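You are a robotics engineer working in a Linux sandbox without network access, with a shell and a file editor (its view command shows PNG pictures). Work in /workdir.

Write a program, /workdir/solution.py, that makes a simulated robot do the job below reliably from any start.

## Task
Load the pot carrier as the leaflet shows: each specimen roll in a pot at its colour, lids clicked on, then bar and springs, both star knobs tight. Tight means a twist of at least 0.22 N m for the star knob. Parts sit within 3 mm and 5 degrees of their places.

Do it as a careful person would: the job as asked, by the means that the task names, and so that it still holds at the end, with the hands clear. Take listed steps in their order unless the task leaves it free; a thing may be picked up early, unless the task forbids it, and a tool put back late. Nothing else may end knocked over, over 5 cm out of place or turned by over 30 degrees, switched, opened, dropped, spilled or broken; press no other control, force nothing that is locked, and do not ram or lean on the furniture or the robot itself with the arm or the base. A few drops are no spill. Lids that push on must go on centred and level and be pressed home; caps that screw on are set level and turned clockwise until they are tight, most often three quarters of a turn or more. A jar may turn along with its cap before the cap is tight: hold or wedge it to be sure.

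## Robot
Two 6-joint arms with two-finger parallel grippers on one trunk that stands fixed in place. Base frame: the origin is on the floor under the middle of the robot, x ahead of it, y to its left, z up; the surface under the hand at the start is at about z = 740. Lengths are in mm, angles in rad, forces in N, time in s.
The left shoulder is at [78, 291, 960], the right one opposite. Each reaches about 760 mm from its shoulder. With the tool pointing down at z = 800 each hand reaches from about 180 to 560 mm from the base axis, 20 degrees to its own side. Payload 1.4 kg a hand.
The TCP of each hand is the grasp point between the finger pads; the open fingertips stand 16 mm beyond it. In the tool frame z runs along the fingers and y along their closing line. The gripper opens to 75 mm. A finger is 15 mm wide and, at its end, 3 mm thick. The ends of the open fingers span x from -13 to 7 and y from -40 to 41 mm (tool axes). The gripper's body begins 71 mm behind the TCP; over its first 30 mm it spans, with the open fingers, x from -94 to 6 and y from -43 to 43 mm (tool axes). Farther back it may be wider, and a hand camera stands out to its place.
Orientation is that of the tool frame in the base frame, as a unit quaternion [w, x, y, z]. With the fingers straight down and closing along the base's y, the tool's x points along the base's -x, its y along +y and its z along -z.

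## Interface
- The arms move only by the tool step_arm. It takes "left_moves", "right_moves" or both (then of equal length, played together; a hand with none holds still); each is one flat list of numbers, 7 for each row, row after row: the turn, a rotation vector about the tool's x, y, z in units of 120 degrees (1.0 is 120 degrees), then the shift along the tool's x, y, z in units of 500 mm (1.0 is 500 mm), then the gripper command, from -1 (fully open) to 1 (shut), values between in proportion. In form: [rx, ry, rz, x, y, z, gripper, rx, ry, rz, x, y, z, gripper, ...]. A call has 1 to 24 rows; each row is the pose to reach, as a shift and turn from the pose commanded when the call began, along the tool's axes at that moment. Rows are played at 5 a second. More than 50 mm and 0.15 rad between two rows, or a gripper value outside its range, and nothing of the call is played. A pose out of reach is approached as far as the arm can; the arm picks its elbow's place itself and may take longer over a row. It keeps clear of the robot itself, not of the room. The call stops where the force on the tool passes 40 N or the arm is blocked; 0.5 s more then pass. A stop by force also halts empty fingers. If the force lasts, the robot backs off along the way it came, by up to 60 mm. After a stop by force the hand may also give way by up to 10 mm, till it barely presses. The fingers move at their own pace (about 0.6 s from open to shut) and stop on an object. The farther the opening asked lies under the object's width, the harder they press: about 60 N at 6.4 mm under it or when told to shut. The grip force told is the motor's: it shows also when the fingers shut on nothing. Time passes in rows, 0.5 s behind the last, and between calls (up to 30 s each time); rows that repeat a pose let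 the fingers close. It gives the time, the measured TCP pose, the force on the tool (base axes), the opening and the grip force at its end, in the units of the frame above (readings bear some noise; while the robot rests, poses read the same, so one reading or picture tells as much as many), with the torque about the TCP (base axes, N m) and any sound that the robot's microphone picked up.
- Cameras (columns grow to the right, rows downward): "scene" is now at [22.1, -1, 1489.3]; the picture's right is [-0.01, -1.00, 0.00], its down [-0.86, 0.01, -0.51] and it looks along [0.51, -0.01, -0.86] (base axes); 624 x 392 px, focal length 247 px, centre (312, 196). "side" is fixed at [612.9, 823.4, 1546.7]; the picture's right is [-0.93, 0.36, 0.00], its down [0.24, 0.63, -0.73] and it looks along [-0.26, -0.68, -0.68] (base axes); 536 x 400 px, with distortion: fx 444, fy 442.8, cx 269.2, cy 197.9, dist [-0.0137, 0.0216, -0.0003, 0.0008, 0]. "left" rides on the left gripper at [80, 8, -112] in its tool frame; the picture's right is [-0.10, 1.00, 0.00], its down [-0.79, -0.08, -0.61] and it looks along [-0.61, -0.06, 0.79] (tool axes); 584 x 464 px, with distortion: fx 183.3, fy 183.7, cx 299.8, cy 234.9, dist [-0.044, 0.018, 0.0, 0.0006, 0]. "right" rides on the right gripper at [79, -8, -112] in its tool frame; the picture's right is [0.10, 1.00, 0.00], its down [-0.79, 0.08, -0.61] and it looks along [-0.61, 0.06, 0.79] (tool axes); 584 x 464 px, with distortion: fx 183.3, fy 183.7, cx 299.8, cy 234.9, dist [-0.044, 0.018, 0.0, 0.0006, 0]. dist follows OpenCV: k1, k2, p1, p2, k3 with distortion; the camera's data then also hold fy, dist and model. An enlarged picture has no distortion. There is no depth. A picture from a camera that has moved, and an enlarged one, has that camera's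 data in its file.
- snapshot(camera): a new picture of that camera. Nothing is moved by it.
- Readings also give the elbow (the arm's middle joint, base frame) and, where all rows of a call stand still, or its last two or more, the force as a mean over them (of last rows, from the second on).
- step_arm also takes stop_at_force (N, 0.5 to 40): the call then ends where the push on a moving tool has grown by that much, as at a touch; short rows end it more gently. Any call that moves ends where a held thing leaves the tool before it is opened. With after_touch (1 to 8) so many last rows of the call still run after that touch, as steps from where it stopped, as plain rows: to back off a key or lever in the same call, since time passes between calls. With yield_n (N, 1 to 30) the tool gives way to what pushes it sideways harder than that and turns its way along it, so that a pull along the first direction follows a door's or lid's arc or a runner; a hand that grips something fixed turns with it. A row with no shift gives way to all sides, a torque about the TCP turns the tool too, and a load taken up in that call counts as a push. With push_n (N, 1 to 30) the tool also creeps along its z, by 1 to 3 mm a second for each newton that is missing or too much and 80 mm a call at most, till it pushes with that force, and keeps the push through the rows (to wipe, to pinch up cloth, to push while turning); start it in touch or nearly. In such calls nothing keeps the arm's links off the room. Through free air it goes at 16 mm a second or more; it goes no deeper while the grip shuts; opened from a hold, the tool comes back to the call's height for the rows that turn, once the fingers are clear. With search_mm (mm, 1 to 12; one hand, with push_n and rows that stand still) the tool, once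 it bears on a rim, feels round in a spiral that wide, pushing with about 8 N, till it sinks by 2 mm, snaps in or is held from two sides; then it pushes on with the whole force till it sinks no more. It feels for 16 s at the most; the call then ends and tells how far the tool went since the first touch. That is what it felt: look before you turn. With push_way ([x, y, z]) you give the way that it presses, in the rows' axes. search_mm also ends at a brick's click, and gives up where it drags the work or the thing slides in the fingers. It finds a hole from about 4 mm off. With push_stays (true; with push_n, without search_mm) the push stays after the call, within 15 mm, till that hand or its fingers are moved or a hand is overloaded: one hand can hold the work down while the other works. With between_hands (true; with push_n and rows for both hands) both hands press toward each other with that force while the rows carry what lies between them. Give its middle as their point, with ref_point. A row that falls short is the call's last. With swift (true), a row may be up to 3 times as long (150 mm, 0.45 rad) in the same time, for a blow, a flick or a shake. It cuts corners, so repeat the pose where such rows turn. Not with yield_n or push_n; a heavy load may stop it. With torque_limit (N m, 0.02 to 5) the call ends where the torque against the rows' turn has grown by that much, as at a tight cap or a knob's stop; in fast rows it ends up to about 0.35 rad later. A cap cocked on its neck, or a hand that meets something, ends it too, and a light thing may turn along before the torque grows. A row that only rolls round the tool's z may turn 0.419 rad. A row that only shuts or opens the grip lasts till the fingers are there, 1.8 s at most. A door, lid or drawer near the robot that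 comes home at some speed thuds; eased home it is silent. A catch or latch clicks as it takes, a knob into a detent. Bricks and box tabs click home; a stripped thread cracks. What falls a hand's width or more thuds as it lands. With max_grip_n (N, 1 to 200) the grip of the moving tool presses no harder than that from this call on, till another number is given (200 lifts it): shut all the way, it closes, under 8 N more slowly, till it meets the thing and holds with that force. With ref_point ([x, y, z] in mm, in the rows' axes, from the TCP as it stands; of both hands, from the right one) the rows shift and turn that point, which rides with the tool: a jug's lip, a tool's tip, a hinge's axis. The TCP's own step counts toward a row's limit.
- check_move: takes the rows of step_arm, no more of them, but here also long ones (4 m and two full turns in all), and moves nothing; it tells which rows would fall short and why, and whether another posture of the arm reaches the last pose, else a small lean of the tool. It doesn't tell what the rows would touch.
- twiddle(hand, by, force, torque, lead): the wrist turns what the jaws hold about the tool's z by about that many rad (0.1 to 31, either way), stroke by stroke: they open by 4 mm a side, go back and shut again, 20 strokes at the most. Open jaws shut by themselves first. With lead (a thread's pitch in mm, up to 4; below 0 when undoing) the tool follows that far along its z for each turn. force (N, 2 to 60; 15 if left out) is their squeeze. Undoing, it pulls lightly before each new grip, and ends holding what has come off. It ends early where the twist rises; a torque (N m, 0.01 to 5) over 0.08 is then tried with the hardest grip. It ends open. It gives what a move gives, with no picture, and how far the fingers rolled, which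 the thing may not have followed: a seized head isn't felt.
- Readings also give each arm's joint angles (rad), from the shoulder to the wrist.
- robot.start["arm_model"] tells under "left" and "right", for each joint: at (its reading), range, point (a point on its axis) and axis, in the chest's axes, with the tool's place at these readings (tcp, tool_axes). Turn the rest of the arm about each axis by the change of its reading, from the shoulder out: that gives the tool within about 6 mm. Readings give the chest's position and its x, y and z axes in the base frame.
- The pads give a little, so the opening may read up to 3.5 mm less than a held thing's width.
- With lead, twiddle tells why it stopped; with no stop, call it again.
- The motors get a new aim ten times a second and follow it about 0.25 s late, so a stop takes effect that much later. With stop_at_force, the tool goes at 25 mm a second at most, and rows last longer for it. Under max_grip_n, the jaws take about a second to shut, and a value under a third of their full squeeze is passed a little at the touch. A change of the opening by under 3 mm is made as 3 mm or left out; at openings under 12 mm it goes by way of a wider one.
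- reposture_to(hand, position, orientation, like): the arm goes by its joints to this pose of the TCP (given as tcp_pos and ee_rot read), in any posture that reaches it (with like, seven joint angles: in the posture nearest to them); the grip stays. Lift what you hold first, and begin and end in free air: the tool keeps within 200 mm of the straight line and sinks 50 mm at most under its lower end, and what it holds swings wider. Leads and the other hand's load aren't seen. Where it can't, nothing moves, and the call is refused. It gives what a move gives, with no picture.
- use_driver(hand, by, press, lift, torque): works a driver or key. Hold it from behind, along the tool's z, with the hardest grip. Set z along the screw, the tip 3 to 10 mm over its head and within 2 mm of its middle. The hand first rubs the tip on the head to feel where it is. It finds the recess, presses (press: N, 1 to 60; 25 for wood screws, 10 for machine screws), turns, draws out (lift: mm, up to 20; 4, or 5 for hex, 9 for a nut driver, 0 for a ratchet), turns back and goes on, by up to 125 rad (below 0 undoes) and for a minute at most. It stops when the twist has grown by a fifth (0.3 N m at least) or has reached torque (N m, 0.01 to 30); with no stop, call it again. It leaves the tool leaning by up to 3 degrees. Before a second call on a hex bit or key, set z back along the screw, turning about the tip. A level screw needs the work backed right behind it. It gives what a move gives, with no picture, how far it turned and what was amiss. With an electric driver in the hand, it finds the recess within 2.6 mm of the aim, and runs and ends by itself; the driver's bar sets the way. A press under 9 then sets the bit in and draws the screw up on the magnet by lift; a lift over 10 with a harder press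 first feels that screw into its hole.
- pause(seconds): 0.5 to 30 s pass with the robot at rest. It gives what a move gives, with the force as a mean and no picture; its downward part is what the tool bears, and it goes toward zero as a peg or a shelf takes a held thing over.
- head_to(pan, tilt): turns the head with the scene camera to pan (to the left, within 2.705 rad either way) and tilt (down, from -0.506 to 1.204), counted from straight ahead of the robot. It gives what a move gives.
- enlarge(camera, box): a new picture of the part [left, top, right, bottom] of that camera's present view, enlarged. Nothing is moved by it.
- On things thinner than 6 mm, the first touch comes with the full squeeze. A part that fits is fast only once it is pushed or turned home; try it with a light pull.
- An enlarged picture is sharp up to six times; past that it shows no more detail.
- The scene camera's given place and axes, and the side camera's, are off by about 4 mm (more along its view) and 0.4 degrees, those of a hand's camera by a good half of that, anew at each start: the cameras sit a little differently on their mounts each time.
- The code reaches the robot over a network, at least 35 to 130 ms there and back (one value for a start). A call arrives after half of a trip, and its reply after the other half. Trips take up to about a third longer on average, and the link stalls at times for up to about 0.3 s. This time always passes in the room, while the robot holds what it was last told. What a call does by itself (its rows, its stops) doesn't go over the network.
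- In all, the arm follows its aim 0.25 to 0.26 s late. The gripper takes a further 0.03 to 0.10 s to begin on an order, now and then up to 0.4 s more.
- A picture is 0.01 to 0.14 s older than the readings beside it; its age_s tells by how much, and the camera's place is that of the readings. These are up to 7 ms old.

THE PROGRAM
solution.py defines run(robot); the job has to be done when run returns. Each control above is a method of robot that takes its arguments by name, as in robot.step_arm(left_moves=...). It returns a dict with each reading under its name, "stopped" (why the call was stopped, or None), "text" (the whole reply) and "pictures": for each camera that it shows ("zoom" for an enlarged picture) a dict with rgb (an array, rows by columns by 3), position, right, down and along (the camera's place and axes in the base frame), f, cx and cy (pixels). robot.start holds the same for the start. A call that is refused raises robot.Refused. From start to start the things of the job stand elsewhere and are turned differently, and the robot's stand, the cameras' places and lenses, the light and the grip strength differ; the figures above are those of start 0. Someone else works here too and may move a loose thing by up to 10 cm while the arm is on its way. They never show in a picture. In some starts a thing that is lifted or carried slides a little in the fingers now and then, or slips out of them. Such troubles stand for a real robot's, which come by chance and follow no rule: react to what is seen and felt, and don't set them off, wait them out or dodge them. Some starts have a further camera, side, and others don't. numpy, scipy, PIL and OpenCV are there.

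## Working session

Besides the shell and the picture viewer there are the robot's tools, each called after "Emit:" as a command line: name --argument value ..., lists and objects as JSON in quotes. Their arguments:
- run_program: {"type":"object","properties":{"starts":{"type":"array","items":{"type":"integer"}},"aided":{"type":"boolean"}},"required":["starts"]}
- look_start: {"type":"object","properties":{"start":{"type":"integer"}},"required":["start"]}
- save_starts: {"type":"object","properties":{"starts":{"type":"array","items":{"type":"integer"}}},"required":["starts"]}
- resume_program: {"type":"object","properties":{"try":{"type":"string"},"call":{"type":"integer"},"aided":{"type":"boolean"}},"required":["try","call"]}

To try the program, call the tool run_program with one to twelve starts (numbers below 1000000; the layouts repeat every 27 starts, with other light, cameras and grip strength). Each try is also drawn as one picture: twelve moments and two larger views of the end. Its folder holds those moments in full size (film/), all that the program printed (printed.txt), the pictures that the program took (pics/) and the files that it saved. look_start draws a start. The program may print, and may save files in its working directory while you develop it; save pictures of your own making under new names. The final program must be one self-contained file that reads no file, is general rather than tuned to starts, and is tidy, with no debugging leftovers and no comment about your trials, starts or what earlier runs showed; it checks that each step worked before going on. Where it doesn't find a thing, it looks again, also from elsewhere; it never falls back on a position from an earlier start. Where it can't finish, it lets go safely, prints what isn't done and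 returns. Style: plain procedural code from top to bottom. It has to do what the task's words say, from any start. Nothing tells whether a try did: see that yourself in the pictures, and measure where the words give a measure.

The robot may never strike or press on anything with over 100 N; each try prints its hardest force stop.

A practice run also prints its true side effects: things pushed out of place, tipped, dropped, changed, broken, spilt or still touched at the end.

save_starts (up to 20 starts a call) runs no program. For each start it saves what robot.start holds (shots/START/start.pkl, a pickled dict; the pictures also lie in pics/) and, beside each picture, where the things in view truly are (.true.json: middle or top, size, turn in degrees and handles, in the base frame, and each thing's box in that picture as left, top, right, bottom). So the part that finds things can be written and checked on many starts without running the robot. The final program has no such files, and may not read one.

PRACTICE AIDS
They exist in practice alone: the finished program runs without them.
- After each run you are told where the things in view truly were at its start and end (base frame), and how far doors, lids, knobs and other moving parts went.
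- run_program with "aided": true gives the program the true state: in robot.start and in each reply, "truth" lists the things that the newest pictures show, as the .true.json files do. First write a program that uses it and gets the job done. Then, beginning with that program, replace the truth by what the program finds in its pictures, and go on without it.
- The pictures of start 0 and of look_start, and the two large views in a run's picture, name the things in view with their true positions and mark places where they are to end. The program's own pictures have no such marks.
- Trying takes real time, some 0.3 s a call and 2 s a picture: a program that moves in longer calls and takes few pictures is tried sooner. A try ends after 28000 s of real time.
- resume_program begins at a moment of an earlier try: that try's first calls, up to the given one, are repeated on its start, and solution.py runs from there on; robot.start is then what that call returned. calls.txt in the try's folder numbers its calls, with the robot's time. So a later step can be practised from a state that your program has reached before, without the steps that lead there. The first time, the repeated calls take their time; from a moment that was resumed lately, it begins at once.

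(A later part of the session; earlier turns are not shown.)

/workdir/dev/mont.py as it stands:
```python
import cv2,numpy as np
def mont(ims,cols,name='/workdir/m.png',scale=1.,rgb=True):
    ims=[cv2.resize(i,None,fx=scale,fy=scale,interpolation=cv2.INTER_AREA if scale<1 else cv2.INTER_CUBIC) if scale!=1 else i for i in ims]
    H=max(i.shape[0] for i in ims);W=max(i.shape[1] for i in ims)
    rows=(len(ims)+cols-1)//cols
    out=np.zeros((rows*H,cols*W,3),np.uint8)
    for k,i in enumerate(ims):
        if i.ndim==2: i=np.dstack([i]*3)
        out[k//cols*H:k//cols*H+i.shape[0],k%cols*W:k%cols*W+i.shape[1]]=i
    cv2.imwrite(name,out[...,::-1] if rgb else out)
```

Emit:
run_program --starts '[268,269,270,271,272,273,274,275,276,277,278,279]'

```text
start 268: the program ran to its end; ended at 2057 s after 1375 calls; force stops 0; side effects: none; picture: runs/041_start268/film.png
truly, at the start (base frame, mm): small test pot middle [476.0, 412.0, 780.0], turned -101.0 degrees; red specimen roll middle [321.0, 369.0, 772.0], turned -121.0 degrees; small test pot middle [497.0, 324.0, 780.0], turned 22.0 degrees; yellow specimen roll middle [377.0, 443.0, 772.0], turned 163.0 degrees; small test pot middle [632.0, 419.0, 780.0], turned 54.0 degrees; green specimen roll middle [559.0, 200.0, 772.0], turned -16.0 degrees; small test pot middle [722.0, 305.0, 780.0], turned 77.0 degrees; blue specimen roll middle [301.0, 290.0, 772.0], turned -62.0 degrees; clamp bar middle [363.0, 86.0, 747.0], turned -92.0 degrees; clamp spring middle [373.0, -310.0, 750.0], turned 55.0 degrees; clamp spring middle [312.0, -218.0, 750.0], turned 2.0 degrees; test pot lid middle [400.0, -222.0, 748.0], turned -142.0 degrees; test pot lid middle [439.0, -351.0, 748.0],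 turned 58.0 degrees; test pot lid middle [596.0, -128.0, 748.0], turned -145.0 degrees; test pot lid middle [675.0, -298.0, 748.0], turned 81.0 degrees; star knob middle [301.0, -163.0, 752.0], turned -68.0 degrees
truly, at the end (base frame, mm): small test pot middle [499.0, -58.0, 792.0], turned -173.0 degrees; red specimen roll middle [501.0, 159.0, 788.0], turned -179.0 degrees; small test pot middle [501.0, 159.0, 792.0], turned -43.0 degrees; yellow specimen roll middle [501.0, 86.0, 788.0], turned 113.0 degrees; small test pot middle [500.0, 14.0, 792.0], turned -9.0 degrees; green specimen roll middle [498.0, 13.0, 788.0], turned -49.0 degrees; small test pot middle [500.0, 86.0, 792.0], turned 51.0 degrees; blue specimen roll middle [499.0, -58.0, 788.0], turned -51.0 degrees; clamp bar middle [500.0, 50.0, 846.0], turned -90.0 degrees; clamp spring middle [501.0, 215.0, 863.0], turned 143.0 degrees; clamp spring middle [500.0, -114.0, 863.0], turned -6.0 degrees; test pot lid middle [501.0, 159.0, 831.0], turned -49.0 degrees; test pot lid middle [500.0, 14.0, 831.0], turned 90.0 degrees; test pot lid middle [500.0, 86.0, 831.0], turned -146.0 degrees; test pot lid middle [499.0, -58.0, 831.0], turned 158.0 degrees; star knob middle [500.0, 215.0, 886.0], turned 15.0 degrees
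Mishap: the pot 3 is not where it was
The carrier is loaded.

start 269: the program ran to its end; ended at 2029 s after 1311 calls; force stops 0; side effects: none; picture: runs/041_start269/film.png
truly, at the start (base frame, mm): small test pot middle [580.0, 288.0, 780.0], turned -72.0 degrees; red specimen roll middle [277.0, 126.0, 772.0], turned 173.0 degrees; small test pot middle [503.0, 214.0, 780.0], turned -107.0 degrees; yellow specimen roll middle [400.0, 325.0, 772.0], turned -122.0 degrees; small test pot middle [500.0, 316.0, 780.0], turned -20.0 degrees; green specimen roll middle [430.0, 66.0, 772.0], turned 21.0 degrees; small test pot middle [645.0, 176.0, 780.0], turned -169.0 degrees; blue specimen roll middle [341.0, 138.0, 772.0], turned -174.0 degrees; clamp bar middle [339.0, -100.0, 747.0], turned -102.0 degrees; clamp spring middle [275.0, -327.0, 750.0], turned 131.0 degrees; clamp spring middle [322.0, -362.0, 750.0], turned -39.0 degrees; test pot lid middle [464.0, -297.0, 748.0], turned 74.0 degrees; test pot lid middle [481.0, -448.0, 748.0], turned 175.0 degrees; test pot lid middle [583.0, -280.0, 748.0], turned 90.0 degrees; test pot lid middle [595.0, -390.0, 748.0], turned 165.0 degrees; star knob middle [386.0, -334.0, 752.0], turned -28.0 degrees
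truly, at the end (base frame, mm): small test pot middle [500.0, -87.0, 792.0], turned -124.0 degrees; red specimen roll middle [500.0, 58.0, 788.0], turned 171.0 degrees; small test pot middle [499.0, 58.0, 792.0], turned -162.0 degrees; yellow specimen roll middle [495.0, -13.0, 788.0], turned -161.0 degrees; small test pot middle [499.0, -158.0, 792.0], turned -68.0 degrees; green specimen roll middle [495.0, -86.0, 788.0], turned 25.0 degrees; small test pot middle [499.0, -14.0, 792.0], turned 162.0 degrees; blue specimen roll middle [500.0, -159.0, 788.0], turned 170.0 degrees; clamp bar middle [500.0, -51.0, 846.0], turned -90.0 degrees; clamp spring middle [499.0, -215.0, 863.0], turned -150.0 degrees; clamp spring middle [500.0, 116.0, 863.0], turned 79.0 degrees; test pot lid middle [499.0, 58.0, 831.0], turned 113.0 degrees; test pot lid middle [499.0, -14.0, 831.0], turned -138.0 degrees; test pot lid middle [500.0, -87.0, 831.0], turned 126.0 degrees; test pot lid middle [499.0, -158.0, 831.0], turned -132.0 degrees; star knob middle [500.0, -215.0, 886.0], turned 12.0 degrees
Mishap: the pot 3 is not where it was
The carrier is loaded.

start 270: the program ran to its end; ended at 2345 s after 1513 calls; force stops 0; side effects: none; picture: runs/041_start270/film.png
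truly, at the start (base frame, mm): small test pot middle [455.0, 440.0, 780.0], turned 69.0 degrees; red specimen roll middle [485.0, 345.0, 772.0], turned -11.0 degrees; small test pot middle [507.0, 268.0, 780.0], turned 36.0 degrees; yellow specimen roll middle [360.0, 475.0, 772.0], turned -159.0 degrees; small test pot middle [592.0, 364.0, 780.0], turned 97.0 degrees; green specimen roll middle [357.0, 135.0, 772.0], turned 60.0 degrees; small test pot middle [649.0, 248.0, 780.0], turned 128.0 degrees; blue specimen roll middle [407.0, 334.0, 772.0], turned 175.0 degrees; clamp bar middle [427.0, 21.0, 747.0], turned -96.0 degrees; clamp spring middle [377.0, -193.0, 750.0], turned 92.0 degrees; clamp spring middle [360.0, -364.0, 750.0], turned 80.0 degrees; test pot lid middle [534.0, -224.0, 748.0], turned -101.0 degrees; test pot lid middle [500.0, -312.0, 748.0], turned -79.0 degrees; test pot lid middle [679.0, -77.0, 748.0], turned -33.0 degrees; test pot lid middle [697.0, -282.0, 748.0], turned -75.0 degrees; star knob middle [373.0, -266.0, 752.0], turned -22.0 degrees
truly, at the end (base frame, mm): small test pot middle [550.0, 108.0, 792.0], turned -32.0 degrees; red specimen roll middle [545.0, 109.0, 788.0], turned -69.0 degrees; small test pot middle [549.0, -108.0, 792.0], turned -1.0 degrees; yellow specimen roll middle [550.0, 36.0, 788.0], turned 142.0 degrees; small test pot middle [549.0, -35.0, 792.0], turned 43.0 degrees; green specimen roll middle [552.0, -32.0, 788.0], turned 40.0 degrees; small test pot middle [549.0, 36.0, 792.0], turned 83.0 degrees; blue specimen roll middle [547.0, -107.0, 788.0], turned 129.0 degrees; clamp bar middle [550.0, 1.0, 846.0], turned -90.0 degrees; clamp spring middle [550.0, -165.0, 863.0], turned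 88.0 degrees; clamp spring middle [550.0, 165.0, 863.0], turned 166.0 degrees; test pot lid middle [549.0, -35.0, 831.0], turned -136.0 degrees; test pot lid middle [550.0, 108.0, 831.0], turned -37.0 degrees; test pot lid middle [549.0, -108.0, 831.0], turned -7.0 degrees; test pot lid middle [549.0, 36.0, 831.0], turned -44.0 degrees; star knob middle [550.0, 165.0, 886.0], turned 53.0 degrees
Mishap: the pot 3 is not where it was
The carrier is loaded.

start 271: the program ran to its end; ended at 2209 s after 1508 calls; force stops 0; side effects: none; picture: runs/041_start271/film.png
truly, at the start (base frame, mm): small test pot middle [430.0, 377.0, 780.0], turned 20.0 degrees; red specimen roll middle [448.0, 250.0, 772.0], turned 49.0 degrees; small test pot middle [552.0, 318.0, 780.0], turned 106.0 degrees; yellow specimen roll middle [364.0, 435.0, 772.0], turned -45.0 degrees; small test pot middle [649.0, 472.0, 780.0], turned 141.0 degrees; green specimen roll middle [392.0, 180.0, 772.0], turned 59.0 degrees; small test pot middle [630.0, 276.0, 780.0], turned -27.0 degrees; blue specimen roll middle [369.0, 307.0, 772.0], turned -135.0 degrees; clamp bar middle [453.0, 24.0, 747.0], turned -89.0 degrees; clamp spring middle [360.0, -181.0, 750.0], turned -82.0 degrees; clamp spring middle [350.0, -233.0, 750.0], turned 12.0 degrees; test pot lid middle [519.0, -226.0, 748.0], turned 105.0 degrees; test pot lid middle [468.0, -350.0, 748.0], turned 3.0 degrees; test pot lid middle [649.0, -250.0, 748.0], turned -157.0 degrees; test pot lid middle [719.0, -396.0, 748.0], turned 132.0 degrees; star knob middle [431.0, -219.0, 752.0], turned 16.0 degrees
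truly, at the end (base frame, mm): small test pot middle [550.0, -58.0, 792.0], turned -33.0 degrees; red specimen roll middle [550.0, 159.0, 788.0], turned 46.0 degrees; small test pot middle [550.0, 14.0, 792.0], turned 56.0 degrees; yellow specimen roll middle [545.0, 84.0, 788.0], turned -103.0 degrees; small test pot middle [550.0, 158.0, 792.0], turned 174.0 degrees; green specimen roll middle [547.0, 14.0, 788.0], turned 48.0 degrees; small test pot middle [549.0, 86.0, 792.0], turned -65.0 degrees; blue specimen roll middle [548.0, -58.0, 788.0], turned -148.0 degrees; clamp bar middle [550.0, 50.0, 846.0], turned -90.0 degrees; clamp spring middle [550.0, 215.0, 863.0], turned -35.0 degrees; clamp spring middle [550.0, -115.0, 863.0], turned 20.0 degrees; test pot lid middle [550.0, 158.0, 831.0], turned 129.0 degrees; test pot lid middle [549.0, 86.0, 831.0], turned 49.0 degrees; test pot lid middle [550.0, 14.0, 831.0], turned -123.0 degrees; test pot lid middle [550.0, -58.0, 831.0], turned -148.0 degrees; star knob middle [550.0, -115.0, 886.0], turned 10.0 degrees
Mishap: the left arm was stopped on its way (stopped in row 13 (left hand): the held thing left the tool; the commanded pose is now the measured one)
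The carrier is loaded.

start 272: the program ran to its end; ended at 1981 s after 1309 calls; force stops 0; side effects: none; picture: runs/041_start272/film.png
truly, at the start (base frame, mm): small test pot middle [504.0, 453.0, 780.0], turned -80.0 degrees; red specimen roll middle [329.0, 345.0, 772.0], turned -94.0 degrees; small test pot middle [439.0, 380.0, 780.0], turned 178.0 degrees; yellow specimen roll middle [266.0, 537.0, 772.0], turned 88.0 degrees; small test pot middle [607.0, 385.0, 780.0], turned 146.0 degrees; green specimen roll middle [493.0, 300.0, 772.0], turned -43.0 degrees; small test pot middle [551.0, 151.0, 780.0], turned 102.0 degrees; blue specimen roll middle [379.0, 269.0, 772.0], turned -86.0 degrees; clamp bar middle [283.0, 96.0, 747.0], turned -79.0 degrees; clamp spring middle [230.0, -241.0, 750.0], turned -57.0 degrees; clamp spring middle [393.0, -199.0, 750.0], turned -109.0 degrees; test pot lid middle [324.0, -166.0, 748.0], turned -87.0 degrees; test pot lid middle [523.0, -225.0, 748.0], turned -74.0 degrees; test pot lid middle [585.0, -74.0, 748.0], turned -118.0 degrees; test pot lid middle [629.0, -260.0, 748.0], turned -35.0 degrees; star knob middle [251.0, -133.0, 752.0], turned -74.0 degrees
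truly, at the end (base frame, mm): small test pot middle [450.0, 14.0, 792.0], turned -166.0 degrees; red specimen roll middle [449.0, 157.0, 788.0], turned -165.0 degrees; small test pot middle [450.0, -58.0, 792.0], turned 94.0 degrees; yellow specimen roll middle [449.0, 85.0, 788.0], turned 10.0 degrees; small test pot middle [449.0, 158.0, 792.0], turned 58.0 degrees; green specimen roll middle [451.0, 14.0, 788.0], turned -79.0 degrees; small test pot middle [450.0, 85.0, 792.0], turned 47.0 degrees; blue specimen roll middle [451.0, -59.0, 788.0], turned -112.0 degrees; clamp bar middle [450.0, 50.0, 846.0], turned -90.0 degrees; clamp spring middle [450.0, -115.0, 863.0], turned 29.0 degrees; clamp spring middle [450.0, 214.0, 863.0], turned -65.0 degrees; test pot lid middle [450.0, 85.0, 831.0], turned -68.0 degrees; test pot lid middle [449.0, 158.0, 831.0], turned -33.0 degrees; test pot lid middle [450.0, -58.0, 831.0], turned -85.0 degrees; test pot lid middle [450.0, 14.0, 831.0], turned 0.0 degrees; star knob middle [450.0, -115.0, 886.0], turned -143.0 degrees
The carrier is loaded.

start 273: the program ran to its end; ended at 2176 s after 1476 calls; force stops 0; side effects: none; picture: runs/041_start273/film.png
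truly, at the start (base frame, mm): small test pot middle [595.0, 323.0, 780.0], turned -150.0 degrees; red specimen roll middle [436.0, 94.0, 772.0], turned 1.0 degrees; small test pot middle [520.0, 200.0, 780.0], turned -8.0 degrees; yellow specimen roll middle [330.0, 195.0, 772.0], turned -16.0 degrees; small test pot middle [738.0, 231.0, 780.0], turned -76.0 degrees; green specimen roll middle [334.0, 80.0, 772.0], turned 95.0 degrees; small test pot middle [638.0, 106.0, 780.0], turned 88.0 degrees; blue specimen roll middle [511.0, 114.0, 772.0], turned -74.0 degrees; clamp bar middle [417.0, -134.0, 747.0], turned -86.0 degrees; clamp spring middle [475.0, -403.0, 750.0], turned -134.0 degrees; clamp spring middle [326.0, -434.0, 750.0], turned -61.0 degrees; test pot lid middle [509.0, -312.0, 748.0], turned -108.0 degrees; test pot lid middle [537.0, -452.0, 748.0], turned -166.0 degrees; test pot lid middle [670.0, -391.0, 748.0], turned -2.0 degrees; test pot lid middle [790.0, -387.0, 748.0], turned 161.0 degrees; star knob middle [401.0, -399.0, 752.0], turned -164.0 degrees
truly, at the end (base frame, mm): small test pot middle [549.0, -136.0, 792.0], turned 165.0 degrees; red specimen roll middle [548.0, 9.0, 788.0], turned -12.0 degrees; small test pot middle [550.0, -208.0, 792.0], turned -101.0 degrees; yellow specimen roll middle [546.0, -67.0, 788.0], turned -52.0 degrees; small test pot middle [549.0, 8.0, 792.0], turned -120.0 degrees; green specimen roll middle [547.0, -135.0, 788.0], turned 59.0 degrees; small test pot middle [549.0, -64.0, 792.0], turned 64.0 degrees; blue specimen roll middle [550.0, -209.0, 788.0], turned -131.0 degrees; clamp bar middle [549.0, -100.0, 846.0], turned -90.0 degrees; clamp spring middle [551.0, 65.0, 863.0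], turned -84.0 degrees; clamp spring middle [551.0, -265.0, 863.0], turned -19.0 degrees; test pot lid middle [549.0, -136.0, 831.0], turned -130.0 degrees; test pot lid middle [549.0, 8.0, 831.0], turned -115.0 degrees; test pot lid middle [549.0, -64.0, 831.0], turned 45.0 degrees; test pot lid middle [550.0, -208.0, 831.0], turned 124.0 degrees; star knob middle [550.0, -265.0, 886.0], turned -134.0 degrees
The carrier is loaded.

start 274: the program ran to its end; ended at 2076 s after 1367 calls; force stops 0; side effects: none; picture: runs/041_start274/film.png
truly, at the start (base frame, mm): small test pot middle [354.0, 417.0, 780.0], turned 174.0 degrees; red specimen roll middle [382.0, 279.0, 772.0], turned 73.0 degrees; small test pot middle [483.0, 239.0, 780.0], turned -99.0 degrees; yellow specimen roll middle [311.0, 334.0, 772.0], turned 80.0 degrees; small test pot middle [484.0, 359.0, 780.0], turned -172.0 degrees; green specimen roll middle [349.0, 180.0, 772.0], turned -149.0 degrees; small test pot middle [648.0, 252.0, 780.0], turned -7.0 degrees; blue specimen roll middle [271.0, 207.0, 772.0], turned 151.0 degrees; clamp bar middle [419.0, -26.0, 747.0], turned -87.0 degrees; clamp spring middle [326.0, -190.0, 750.0], turned 140.0 degrees; clamp spring middle [348.0, -485.0, 750.0], turned 89.0 degrees; test pot lid middle [388.0, -283.0, 748.0], turned 76.0 degrees; test pot lid middle [532.0, -350.0, 748.0], turned 106.0 degrees; test pot lid middle [689.0, -381.0, 748.0], turned -88.0 degrees; test pot lid middle [585.0, -462.0, 748.0], turned 163.0 degrees; star knob middle [310.0, -243.0, 752.0], turned -117.0 degrees
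truly, at the end (base frame, mm): small test pot middle [499.0, -14.0, 792.0], turned 82.0 degrees; red specimen roll middle [499.0, 58.0, 788.0], turned -12.0 degrees; small test pot middle [499.0, -86.0, 792.0], turned -115.0 degrees; yellow specimen roll middle [499.0, -12.0, 788.0], turned 19.0 degrees; small test pot middle [500.0, -158.0, 792.0], turned 134.0 degrees; green specimen roll middle [496.0, -86.0, 788.0], turned 154.0 degrees; small test pot middle [500.0, 58.0, 792.0], turned 34.0 degrees; blue specimen roll middle [498.0, -158.0, 788.0], turned 101.0 degrees; clamp bar middle [500.0, -50.0, 846.0], turned -90.0 degrees; clamp spring middle [500.0, 114.0, 863.0], turned -158.0 degrees; clamp spring middle [499.0, -215.0, 863.0], turned 155.0 degrees; test pot lid middle [500.0, 58.0, 831.0], turned 130.0 degrees; test pot lid middle [499.0, -14.0, 831.0], turned -161.0 degrees; test pot lid middle [500.0, -158.0, 831.0], turned -122.0 degrees; test pot lid middle [499.0, -86.0, 831.0], turned -154.0 degrees; star knob middle [500.0, 115.0, 886.0], turned -45.0 degrees
The carrier is loaded.

start 275: the program ran to its end; ended at 2699 s after 1880 calls; force stops 0; side effects: none; picture: runs/041_start275/film.png
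truly, at the start (base frame, mm): small test pot middle [537.0, 333.0, 780.0], turned -142.0 degrees; red specimen roll middle [381.0, 254.0, 772.0], turned -14.0 degrees; small test pot middle [410.0, 177.0, 780.0], turned -79.0 degrees; yellow specimen roll middle [524.0, 427.0, 772.0], turned -137.0 degrees; small test pot middle [561.0, 251.0, 780.0], turned -40.0 degrees; green specimen roll middle [541.0, 175.0, 772.0], turned 103.0 degrees; small test pot middle [747.0, 164.0, 780.0], turned -90.0 degrees; blue specimen roll middle [482.0, 222.0, 772.0], turned -178.0 degrees; clamp bar middle [427.0, -67.0, 747.0], turned -89.0 degrees; clamp spring middle [480.0, -260.0, 750.0], turned 134.0 degrees; clamp spring middle [371.0, -410.0, 750.0], turned -113.0 degrees; test pot lid middle [667.0, -212.0, 748.0], turned 99.0 degrees; test pot lid middle [575.0, -381.0, 748.0], turned 30.0 degrees; test pot lid middle [749.0, -199.0, 748.0], turned -179.0 degrees; test pot lid middle [640.0, -475.0, 748.0], turned 16.0 degrees; star knob middle [479.0, -348.0, 752.0], turned 36.0 degrees
truly, at the end (base frame, mm): small test pot middle [599.0, 58.0, 792.0], turned -136.0 degrees; red specimen roll middle [597.0, 59.0, 788.0], turned 0.0 degrees; small test pot middle [599.0, -158.0, 792.0], turned -177.0 degrees; yellow specimen roll middle [599.0, -14.0, 788.0], turned 129.0 degrees; small test pot middle [599.0, -86.0, 792.0], turned -35.0 degrees; green specimen roll middle [598.0, -88.0, 788.0], turned 79.0 degrees; small test pot middle [599.0, -14.0, 792.0], turned -109.0 degrees; blue specimen roll middle [600.0, -157.0, 788.0], turned 134.0 degrees; clamp bar middle [600.0, -49.0, 846.0], turned -90.0 degrees; clamp spring middle [599.0, -215.0,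 863.0], turned 137.0 degrees; clamp spring middle [599.0, 115.0, 863.0], turned -33.0 degrees; test pot lid middle [599.0, -158.0, 831.0], turned 46.0 degrees; test pot lid middle [599.0, 58.0, 831.0], turned 73.0 degrees; test pot lid middle [599.0, -86.0, 831.0], turned -165.0 degrees; test pot lid middle [599.0, -14.0, 831.0], turned 91.0 degrees; star knob middle [600.0, 115.0, 886.0], turned 76.0 degrees
Mishap: the pot 1 is not where it was
Mishap: the lid 4 is not where it was
The carrier is loaded.

start 276: the program ran to its end; ended at 2149 s after 1425 calls; force stops 0; side effects: none; picture: runs/041_start276/film.png
truly, at the start (base frame, mm): small test pot middle [456.0, 312.0, 780.0], turned -158.0 degrees; red specimen roll middle [289.0, 212.0, 772.0], turned 40.0 degrees; small test pot middle [418.0, 230.0, 780.0], turned -178.0 degrees; yellow specimen roll middle [368.0, 426.0, 772.0], turned 72.0 degrees; small test pot middle [588.0, 352.0, 780.0], turned -125.0 degrees; green specimen roll middle [422.0, 110.0, 772.0], turned -85.0 degrees; small test pot middle [607.0, 131.0, 780.0], turned -78.0 degrees; blue specimen roll middle [362.0, 327.0, 772.0], turned 90.0 degrees; clamp bar middle [359.0, -27.0, 747.0], turned -91.0 degrees; clamp spring middle [337.0, -316.0, 750.0], turned 138.0 degrees; clamp spring middle [286.0, -368.0, 750.0], turned -165.0 degrees; test pot lid middle [534.0, -274.0, 748.0], turned -57.0 degrees; test pot lid middle [444.0, -397.0, 748.0], turned -16.0 degrees; test pot lid middle [642.0, -241.0, 748.0], turned 42.0 degrees; test pot lid middle [551.0, -487.0, 748.0], turned 75.0 degrees; star knob middle [449.0, -229.0, 752.0], turned -67.0 degrees
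truly, at the end (base frame, mm): small test pot middle [499.0, -109.0, 792.0], turned -179.0 degrees; red specimen roll middle [497.0, 110.0, 788.0], turned 19.0 degrees; small test pot middle [499.0, -36.0, 792.0], turned 137.0 degrees; yellow specimen roll middle [501.0, 36.0, 788.0], turned 19.0 degrees; small test pot middle [500.0, 36.0, 792.0], turned 169.0 degrees; green specimen roll middle [498.0, -36.0, 788.0], turned -92.0 degrees; small test pot middle [499.0, 108.0, 792.0], turned 5.0 degrees; blue specimen roll middle [500.0, -107.0, 788.0], turned 67.0 degrees; clamp bar middle [500.0, -1.0, 846.0], turned -90.0 degrees; clamp spring middle [500.0, 166.0, 863.0], turned -111.0 degrees; clamp spring middle [500.0, -165.0, 863.0], turned -89.0 degrees; test pot lid middle [499.0, 108.0, 831.0], turned -17.0 degrees; test pot lid middle [500.0, 36.0, 831.0], turned 24.0 degrees; test pot lid middle [499.0, -36.0, 831.0], turned 66.0 degrees; test pot lid middle [499.0, -109.0, 831.0], turned 136.0 degrees; star knob middle [500.0, -165.0, 886.0], turned -60.0 degrees
Mishap: the bar does not come down
The carrier is loaded.

start 277: the program ran to its end; ended at 1936 s after 1315 calls; force stops 0; side effects: none; picture: runs/041_start277/film.png
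truly, at the start (base frame, mm): small test pot middle [60.0, 684.0, 780.0], turned 43.0 degrees; red specimen roll middle [160.0, 548.0, 772.0], turned -1.0 degrees; small test pot middle [180.0, 663.0, 780.0], turned 71.0 degrees; yellow specimen roll middle [-17.0, 587.0, 772.0], turned 26.0 degrees; small test pot middle [204.0, 829.0, 780.0], turned -20.0 degrees; green specimen roll middle [225.0, 500.0, 772.0], turned 150.0 degrees; small test pot middle [273.0, 576.0, 780.0], turned -134.0 degrees; blue specimen roll middle [84.0, 589.0, 772.0], turned 136.0 degrees; clamp bar middle [354.0, 311.0, 747.0], turned -45.0 degrees; clamp spring middle [466.0, 263.0, 750.0], turned 8.0 degrees; clamp spring middle [584.0, 65.0, 750.0], turned -2.0 degrees; test pot lid middle [559.0, 228.0, 748.0], turned -114.0 degrees; test pot lid middle [776.0, 143.0, 748.0], turned -47.0 degrees; test pot lid middle [616.0, 333.0, 748.0], turned 174.0 degrees; test pot lid middle [718.0, 197.0, 748.0], turned -58.0 degrees; star knob middle [443.0, 114.0, 752.0], turned -41.0 degrees
truly, at the end (base frame, mm): small test pot middle [398.0, 449.0, 792.0], turned -77.0 degrees; red specimen roll middle [347.0, 501.0, 788.0], turned -64.0 degrees; small test pot middle [501.0, 348.0, 792.0], turned -37.0 degrees; yellow specimen roll middle [399.0, 450.0, 788.0], turned -79.0 degrees; small test pot middle [449.0, 399.0, 792.0], turned -105.0 degrees; green specimen roll middle [449.0, 399.0, 788.0], turned 120.0 degrees; small test pot middle [348.0, 501.0, 792.0], turned 148.0 degrees; blue specimen roll middle [501.0, 348.0, 788.0], turned 39.0 degrees; clamp bar middle [423.0, 424.0, 846.0], turned -45.0 degrees; clamp spring middle [540.0, 308.0, 863.0], turned -37.0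 degrees; clamp spring middle [307.0, 541.0, 863.0], turned 67.0 degrees; test pot lid middle [348.0, 501.0, 831.0], turned -83.0 degrees; test pot lid middle [501.0, 348.0, 831.0], turned -44.0 degrees; test pot lid middle [449.0, 399.0, 831.0], turned 143.0 degrees; test pot lid middle [398.0, 449.0, 831.0], turned -37.0 degrees; star knob middle [308.0, 541.0, 886.0], turned 25.0 degrees
Mishap: the pot 1 is not where it was
The carrier is loaded.

start 278: the program ran to its end; ended at 1822 s after 1155 calls; force stops 0; side effects: none; picture: runs/041_start278/film.png
truly, at the start (base frame, mm): small test pot middle [482.0, 285.0, 780.0], turned 43.0 degrees; red specimen roll middle [340.0, 104.0, 772.0], turned 158.0 degrees; small test pot middle [432.0, 137.0, 780.0], turned 14.0 degrees; yellow specimen roll middle [388.0, 335.0, 772.0], turned 61.0 degrees; small test pot middle [675.0, 282.0, 780.0], turned 165.0 degrees; green specimen roll middle [286.0, 50.0, 772.0], turned 102.0 degrees; small test pot middle [545.0, 179.0, 780.0], turned -80.0 degrees; blue specimen roll middle [337.0, 197.0, 772.0], turned -169.0 degrees; clamp bar middle [388.0, -136.0, 747.0], turned -85.0 degrees; clamp spring middle [322.0, -329.0, 750.0], turned 94.0 degrees; clamp spring middle [281.0, -508.0, 750.0], turned 118.0 degrees; test pot lid middle [477.0, -313.0, 748.0], turned 171.0 degrees; test pot lid middle [391.0, -486.0, 748.0], turned -66.0 degrees; test pot lid middle [645.0, -319.0, 748.0], turned -148.0 degrees; test pot lid middle [549.0, -434.0, 748.0], turned -97.0 degrees; star knob middle [306.0, -394.0, 752.0], turned 150.0 degrees
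truly, at the end (base frame, mm): small test pot middle [500.0, -207.0, 792.0], turned -15.0 degrees; red specimen roll middle [497.0, 12.0, 788.0], turned 130.0 degrees; small test pot middle [500.0, -63.0, 792.0], turned -14.0 degrees; yellow specimen roll middle [499.0, -64.0, 788.0], turned 16.0 degrees; small test pot middle [499.0, 9.0, 792.0], turned -155.0 degrees; green specimen roll middle [497.0, -138.0, 788.0], turned 66.0 degrees; small test pot middle [500.0, -135.0, 792.0], turned -111.0 degrees; blue specimen roll middle [499.0, -208.0, 788.0], turned 130.0 degrees; clamp bar middle [499.0, -100.0, 846.0], turned -90.0 degrees; clamp spring middle [499.0, 65.0, 863.0], turned -160.0 degrees; clamp spring middle [500.0, -264.0, 863.0], turned 144.0 degrees; test pot lid middle [500.0, -207.0, 831.0], turned -62.0 degrees; test pot lid middle [499.0, 9.0, 831.0], turned -8.0 degrees; test pot lid middle [500.0, -135.0, 831.0], turned -114.0 degrees; test pot lid middle [500.0, -63.0, 831.0], turned -34.0 degrees; star knob middle [428.0, 72.0, 752.0], turned 106.0 degrees
Mishap: the right arm was stopped on its way (stopped in row 24 (right hand): the held thing left the tool; the commanded pose is now the measured one)
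Mishap: the right arm was stopped on its way (stopped in row 4 (right hand): the held thing left the tool; the commanded pose is now the measured one)
Mishap: the fingers missed the knob 1
Mishap: the fingers missed the knob 2
Mishap: the fingers missed the knob 1
Mishap: the fingers missed the knob 2
Mishap: the knob 1 does not go in
Mishap: the knob 2 is not where it was
Not done: knob 1 of 2 is not loaded; knob 1 of 2 is not fastened; knob 2 of 2 is not loaded; knob 2 of 2 is not fastened

start 279: the program ran to its end; ended at 1931 s after 1333 calls; force stops 0; side effects: none; picture: runs/041_start279/film.png
truly, at the start (base frame, mm): small test pot middle [446.0, 377.0, 780.0], turned 167.0 degrees; red specimen roll middle [360.0, 188.0, 772.0], turned -175.0 degrees; small test pot middle [592.0, 256.0, 780.0], turned 56.0 degrees; yellow specimen roll middle [291.0, 352.0, 772.0], turned 108.0 degrees; small test pot middle [503.0, 261.0, 780.0], turned 71.0 degrees; green specimen roll middle [295.0, 51.0, 772.0], turned 23.0 degrees; small test pot middle [603.0, 168.0, 780.0], turned 134.0 degrees; blue specimen roll middle [367.0, 271.0, 772.0], turned 14.0 degrees; clamp bar middle [392.0, -64.0, 747.0], turned -80.0 degrees; clamp spring middle [323.0, -353.0, 750.0], turned -100.0 degrees; clamp spring middle [293.0, -393.0, 750.0], turned -33.0 degrees; test pot lid middle [524.0, -369.0, 748.0], turned -167.0 degrees; test pot lid middle [491.0, -472.0, 748.0], turned 65.0 degrees; test pot lid middle [615.0, -348.0, 748.0], turned -154.0 degrees; test pot lid middle [628.0, -495.0, 748.0], turned -47.0 degrees; star knob middle [517.0, -251.0, 752.0], turned 91.0 degrees
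truly, at the end (base frame, mm): small test pot middle [499.0, -86.0, 792.0], turned 114.0 degrees; red specimen roll middle [497.0, 62.0, 788.0], turned 153.0 degrees; small test pot middle [499.0, -14.0, 792.0], turned 7.0 degrees; yellow specimen roll middle [498.0, -13.0, 788.0], turned 12.0 degrees; small test pot middle [500.0, -158.0, 792.0], turned 30.0 degrees; green specimen roll middle [495.0, -86.0, 788.0], turned -8.0 degrees; small test pot middle [499.0, 58.0, 792.0], turned 71.0 degrees; blue specimen roll middle [498.0, -158.0, 788.0], turned -48.0 degrees; clamp bar middle [499.0, -50.0, 846.0], turned -90.0 degrees; clamp spring middle [501.0, 115.0, 863.0], turned 13.0 degrees; clamp spring middle [500.0, -215.0, 863.0], turned 25.0 degrees; test pot lid middle [499.0, 58.0, 831.0], turned -119.0 degrees; test pot lid middle [500.0, -158.0, 831.0], turned 117.0 degrees; test pot lid middle [499.0, -14.0, 831.0], turned -103.0 degrees; test pot lid middle [499.0, -86.0, 831.0], turned 10.0 degrees; star knob middle [500.0, -215.0, 886.0], turned 103.0 degrees
The carrier is loaded.
```

View /workdir/runs/041_start278/film.png

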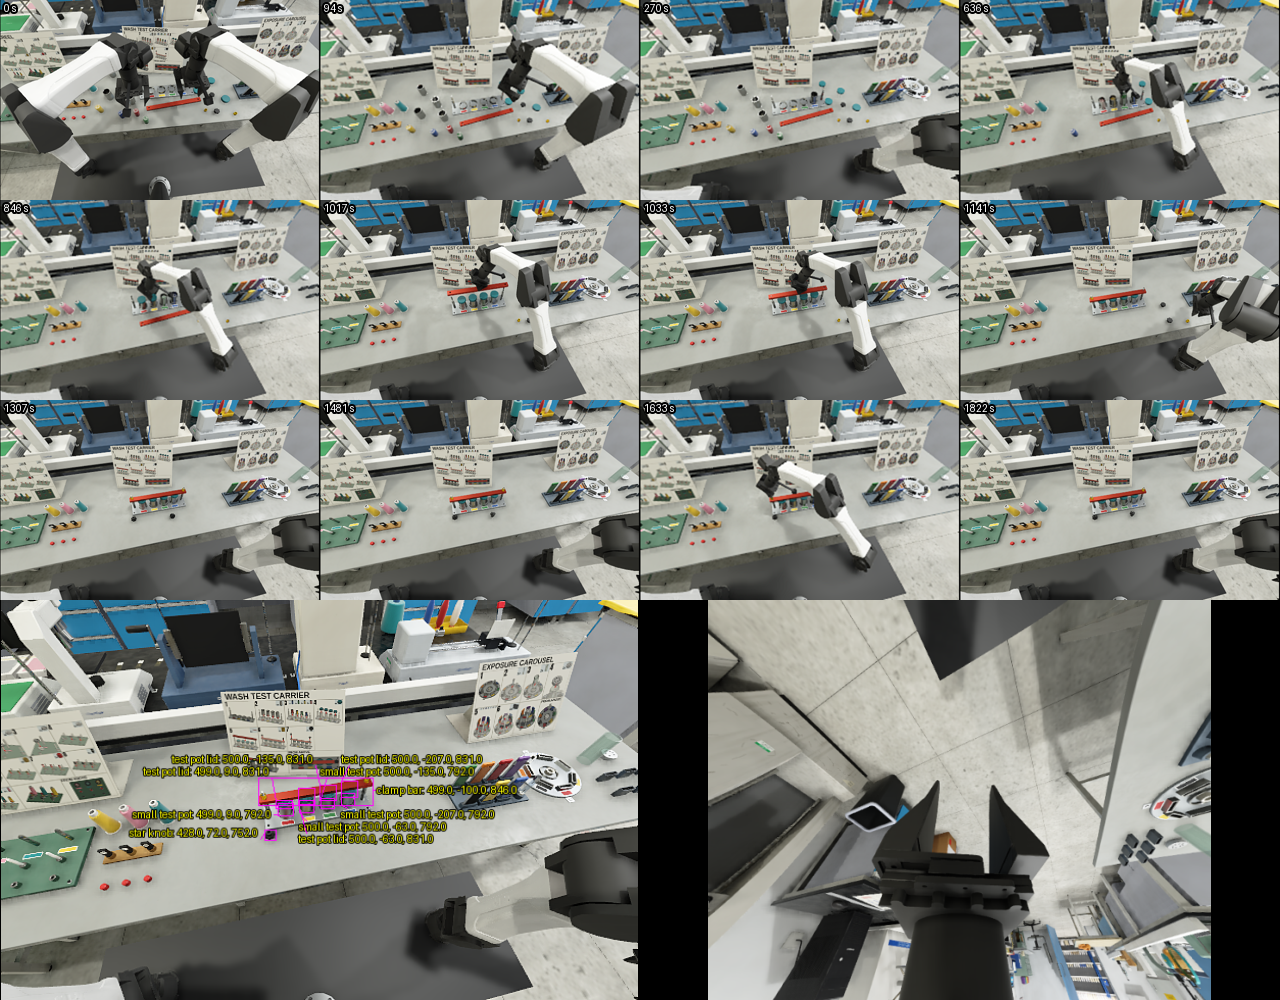

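```bash
cd /workdir; ls runs/041_start278; ls runs/041_start278/pics | wc -l; ls runs/041_start278/pics | tail -4; tail -5 runs/041_start278/calls.txt; cat dev/pv.py; grep -n "^TILTS" -A6 src/b_models.py; grep -n "def holds" -A10 src/f_motion.py
```

```text
calls.txt
film
film.png
pics
printed.txt
solution.py
870
998_right.json
998_right.png
999_zoom.json
999_zoom.png
1151 1804.3 s enlarge
1152 1810.0 s step_arm
1153 1815.5 s step_arm
1154 1820.9 s step_arm
1155 1821.8 s step_arm
# pv.py RUN_start "645,646" cols scale : montage of a run's own pictures
import sys,glob,cv2
sys.path.insert(0,'/workdir/dev')
from mont import mont
d=sorted(glob.glob(f'/workdir/runs/*{sys.argv[1]}'))[-1]
ims=[]
for n in eval(sys.argv[2]+',' if not sys.argv[2].startswith('r') else sys.argv[2]):
    f=glob.glob(f'{d}/pics/{n:03d}_*.png')
    if f:
        i=cv2.imread(f[0]); i=cv2.resize(i,(int(i.shape[1]*464/i.shape[0]),464)); cv2.putText(i,f[0].split('/')[-1][:-4],(5,25),0,.8,(0,0,255),2); ims.append(i)
mont(ims,int(sys.argv[3]) if len(sys.argv)>3 else 3,rgb=False,scale=float(sys.argv[4]) if len(sys.argv)>4 else .75)
16:TILTS = {  # degrees from upright at which a part can come to rest
17-    "pot": (0, 90, 180), "roll": (0, 90), "lid": (0, 90, 180), "spring": (0, 90), "knob": (0, 60, 90, 180), "bar": (0,),
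18-}
19-HAND_CAMERA = {}
20-
21-
22-def circle(radius, z, x=0.0, y=0.0, count=48):
147:def holds(hand, name):
148-    return abs(arms[hand]["opening"] - 2 * SIZE[things[name]["kind"]][0] + 1.5) < 5
149-
150-
151-def settle(hand, tool, tolerance=0.7):
152-    """Move to a pose nearby, and correct until the readings agree with it; a hand that has lost its load stays where it is."""
153-    for attempt in range(7):
154-        if any(thing["parent"] == hand and not holds(hand, name) for name, thing in things.items()):
155-            return
156-        if miss(hand, tool) < tolerance * (1 + 0.12 * attempt):
157-            break
```

```bash
cd /workdir && awk '$2>1200{printf "%s:%d%s ", $1, $2, substr($4,1,1)=="s"? (substr($4,2,1)=="n"?"P":"m") : substr($4,1,1)}' runs/041_start278/calls.txt | tr ' ' '\n' | grep -v "m$" | python3 -c "
import sys,glob
out=[]
for t in sys.stdin.read().split():
    n=int(t.split(':')[0]);f=glob.glob(f'/workdir/runs/041_start278/pics/{n:03d}_*.png')
    if f and 'zoom' not in f[0]: out.append(t[:-1]+f[0].split('_')[-1][0])
print(' '.join(out))"
```

```text
768:1200r 801:1267r 838:1339r 849:1368r 863:1390s 876:1418s 879:1419l 908:1480s 911:1481l 914:1481l 922:1503s 938:1534l 942:1534l 965:1572l 1080:1700r
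```

```bash
cd /workdir && python3 -c "
import glob,re
T={int(l.split()[0]):l.split() for l in open('runs/041_start278/calls.txt') if l[0].isdigit()}
fs=sorted((int(f.split('/')[-1].split('_')[0]),f.split('_')[-1][:-4]) for f in glob.glob('runs/041_start278/pics/*.png'))
print(fs[-1], len(fs))
import json
print(open('runs/041_start278/pics/869_zoom.json').read()[:600] if glob.glob('runs/041_start278/pics/869_zoom.json') else '')
print(' '.join(f'{n}{k[0]}' for n,k in fs if n>640 and k!='zoom'))
"; awk '$1>760 && $4!="step_arm"' runs/041_start278/calls.txt | wc -l;  awk '$4=="snapshot"||$4=="enlarge"' runs/041_start278/calls.txt | wc -l
```

```text
(1199, 'zoom') 435
{"position": [24.9, -14.1, 1493.9], "right": [-0.1946, -0.9809, 0.0], "down": [-0.809, 0.1605, -0.5655], "along": [0.5547, -0.1101, -0.8248], "f": 767.7, "cx": -224.0, "cy": 79.6, "age_s": 0.018}
663r 665s 667s 670r 675r 681r 683s 685s 689r 691s 693s 697r 699s 701s 709r 711s 713s 725s 730r 732s 735r 739r 749r 755r 763r 768r 770s 773r 777r 787r 791r 801r 805r 807s 810r 813r 825s 835r 838r 841r 843s 846r 849r 863s 874l 876s 879l 883l 895s 906l 908s 911l 914l 922s 933l 935s 938l 942l 954s 965l 967s 970l 973l 983s 993r 995s 998r 1001r 1009r 1011r 1017r 1025r 1048r 1080r 1120r 1127r 1166r 1178r 1183s 1193r 1195s 1198r
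133
431
```

```bash
cd /workdir && python3 dev/pv.py 041_start278 "842,847,850,875,880,884,907,912,915,939,943,974" 4 0.62; python3 -c "
import cv2;print(cv2.imread('/workdir/m.png').shape)"
```

```text
(864, 1452, 3)
```

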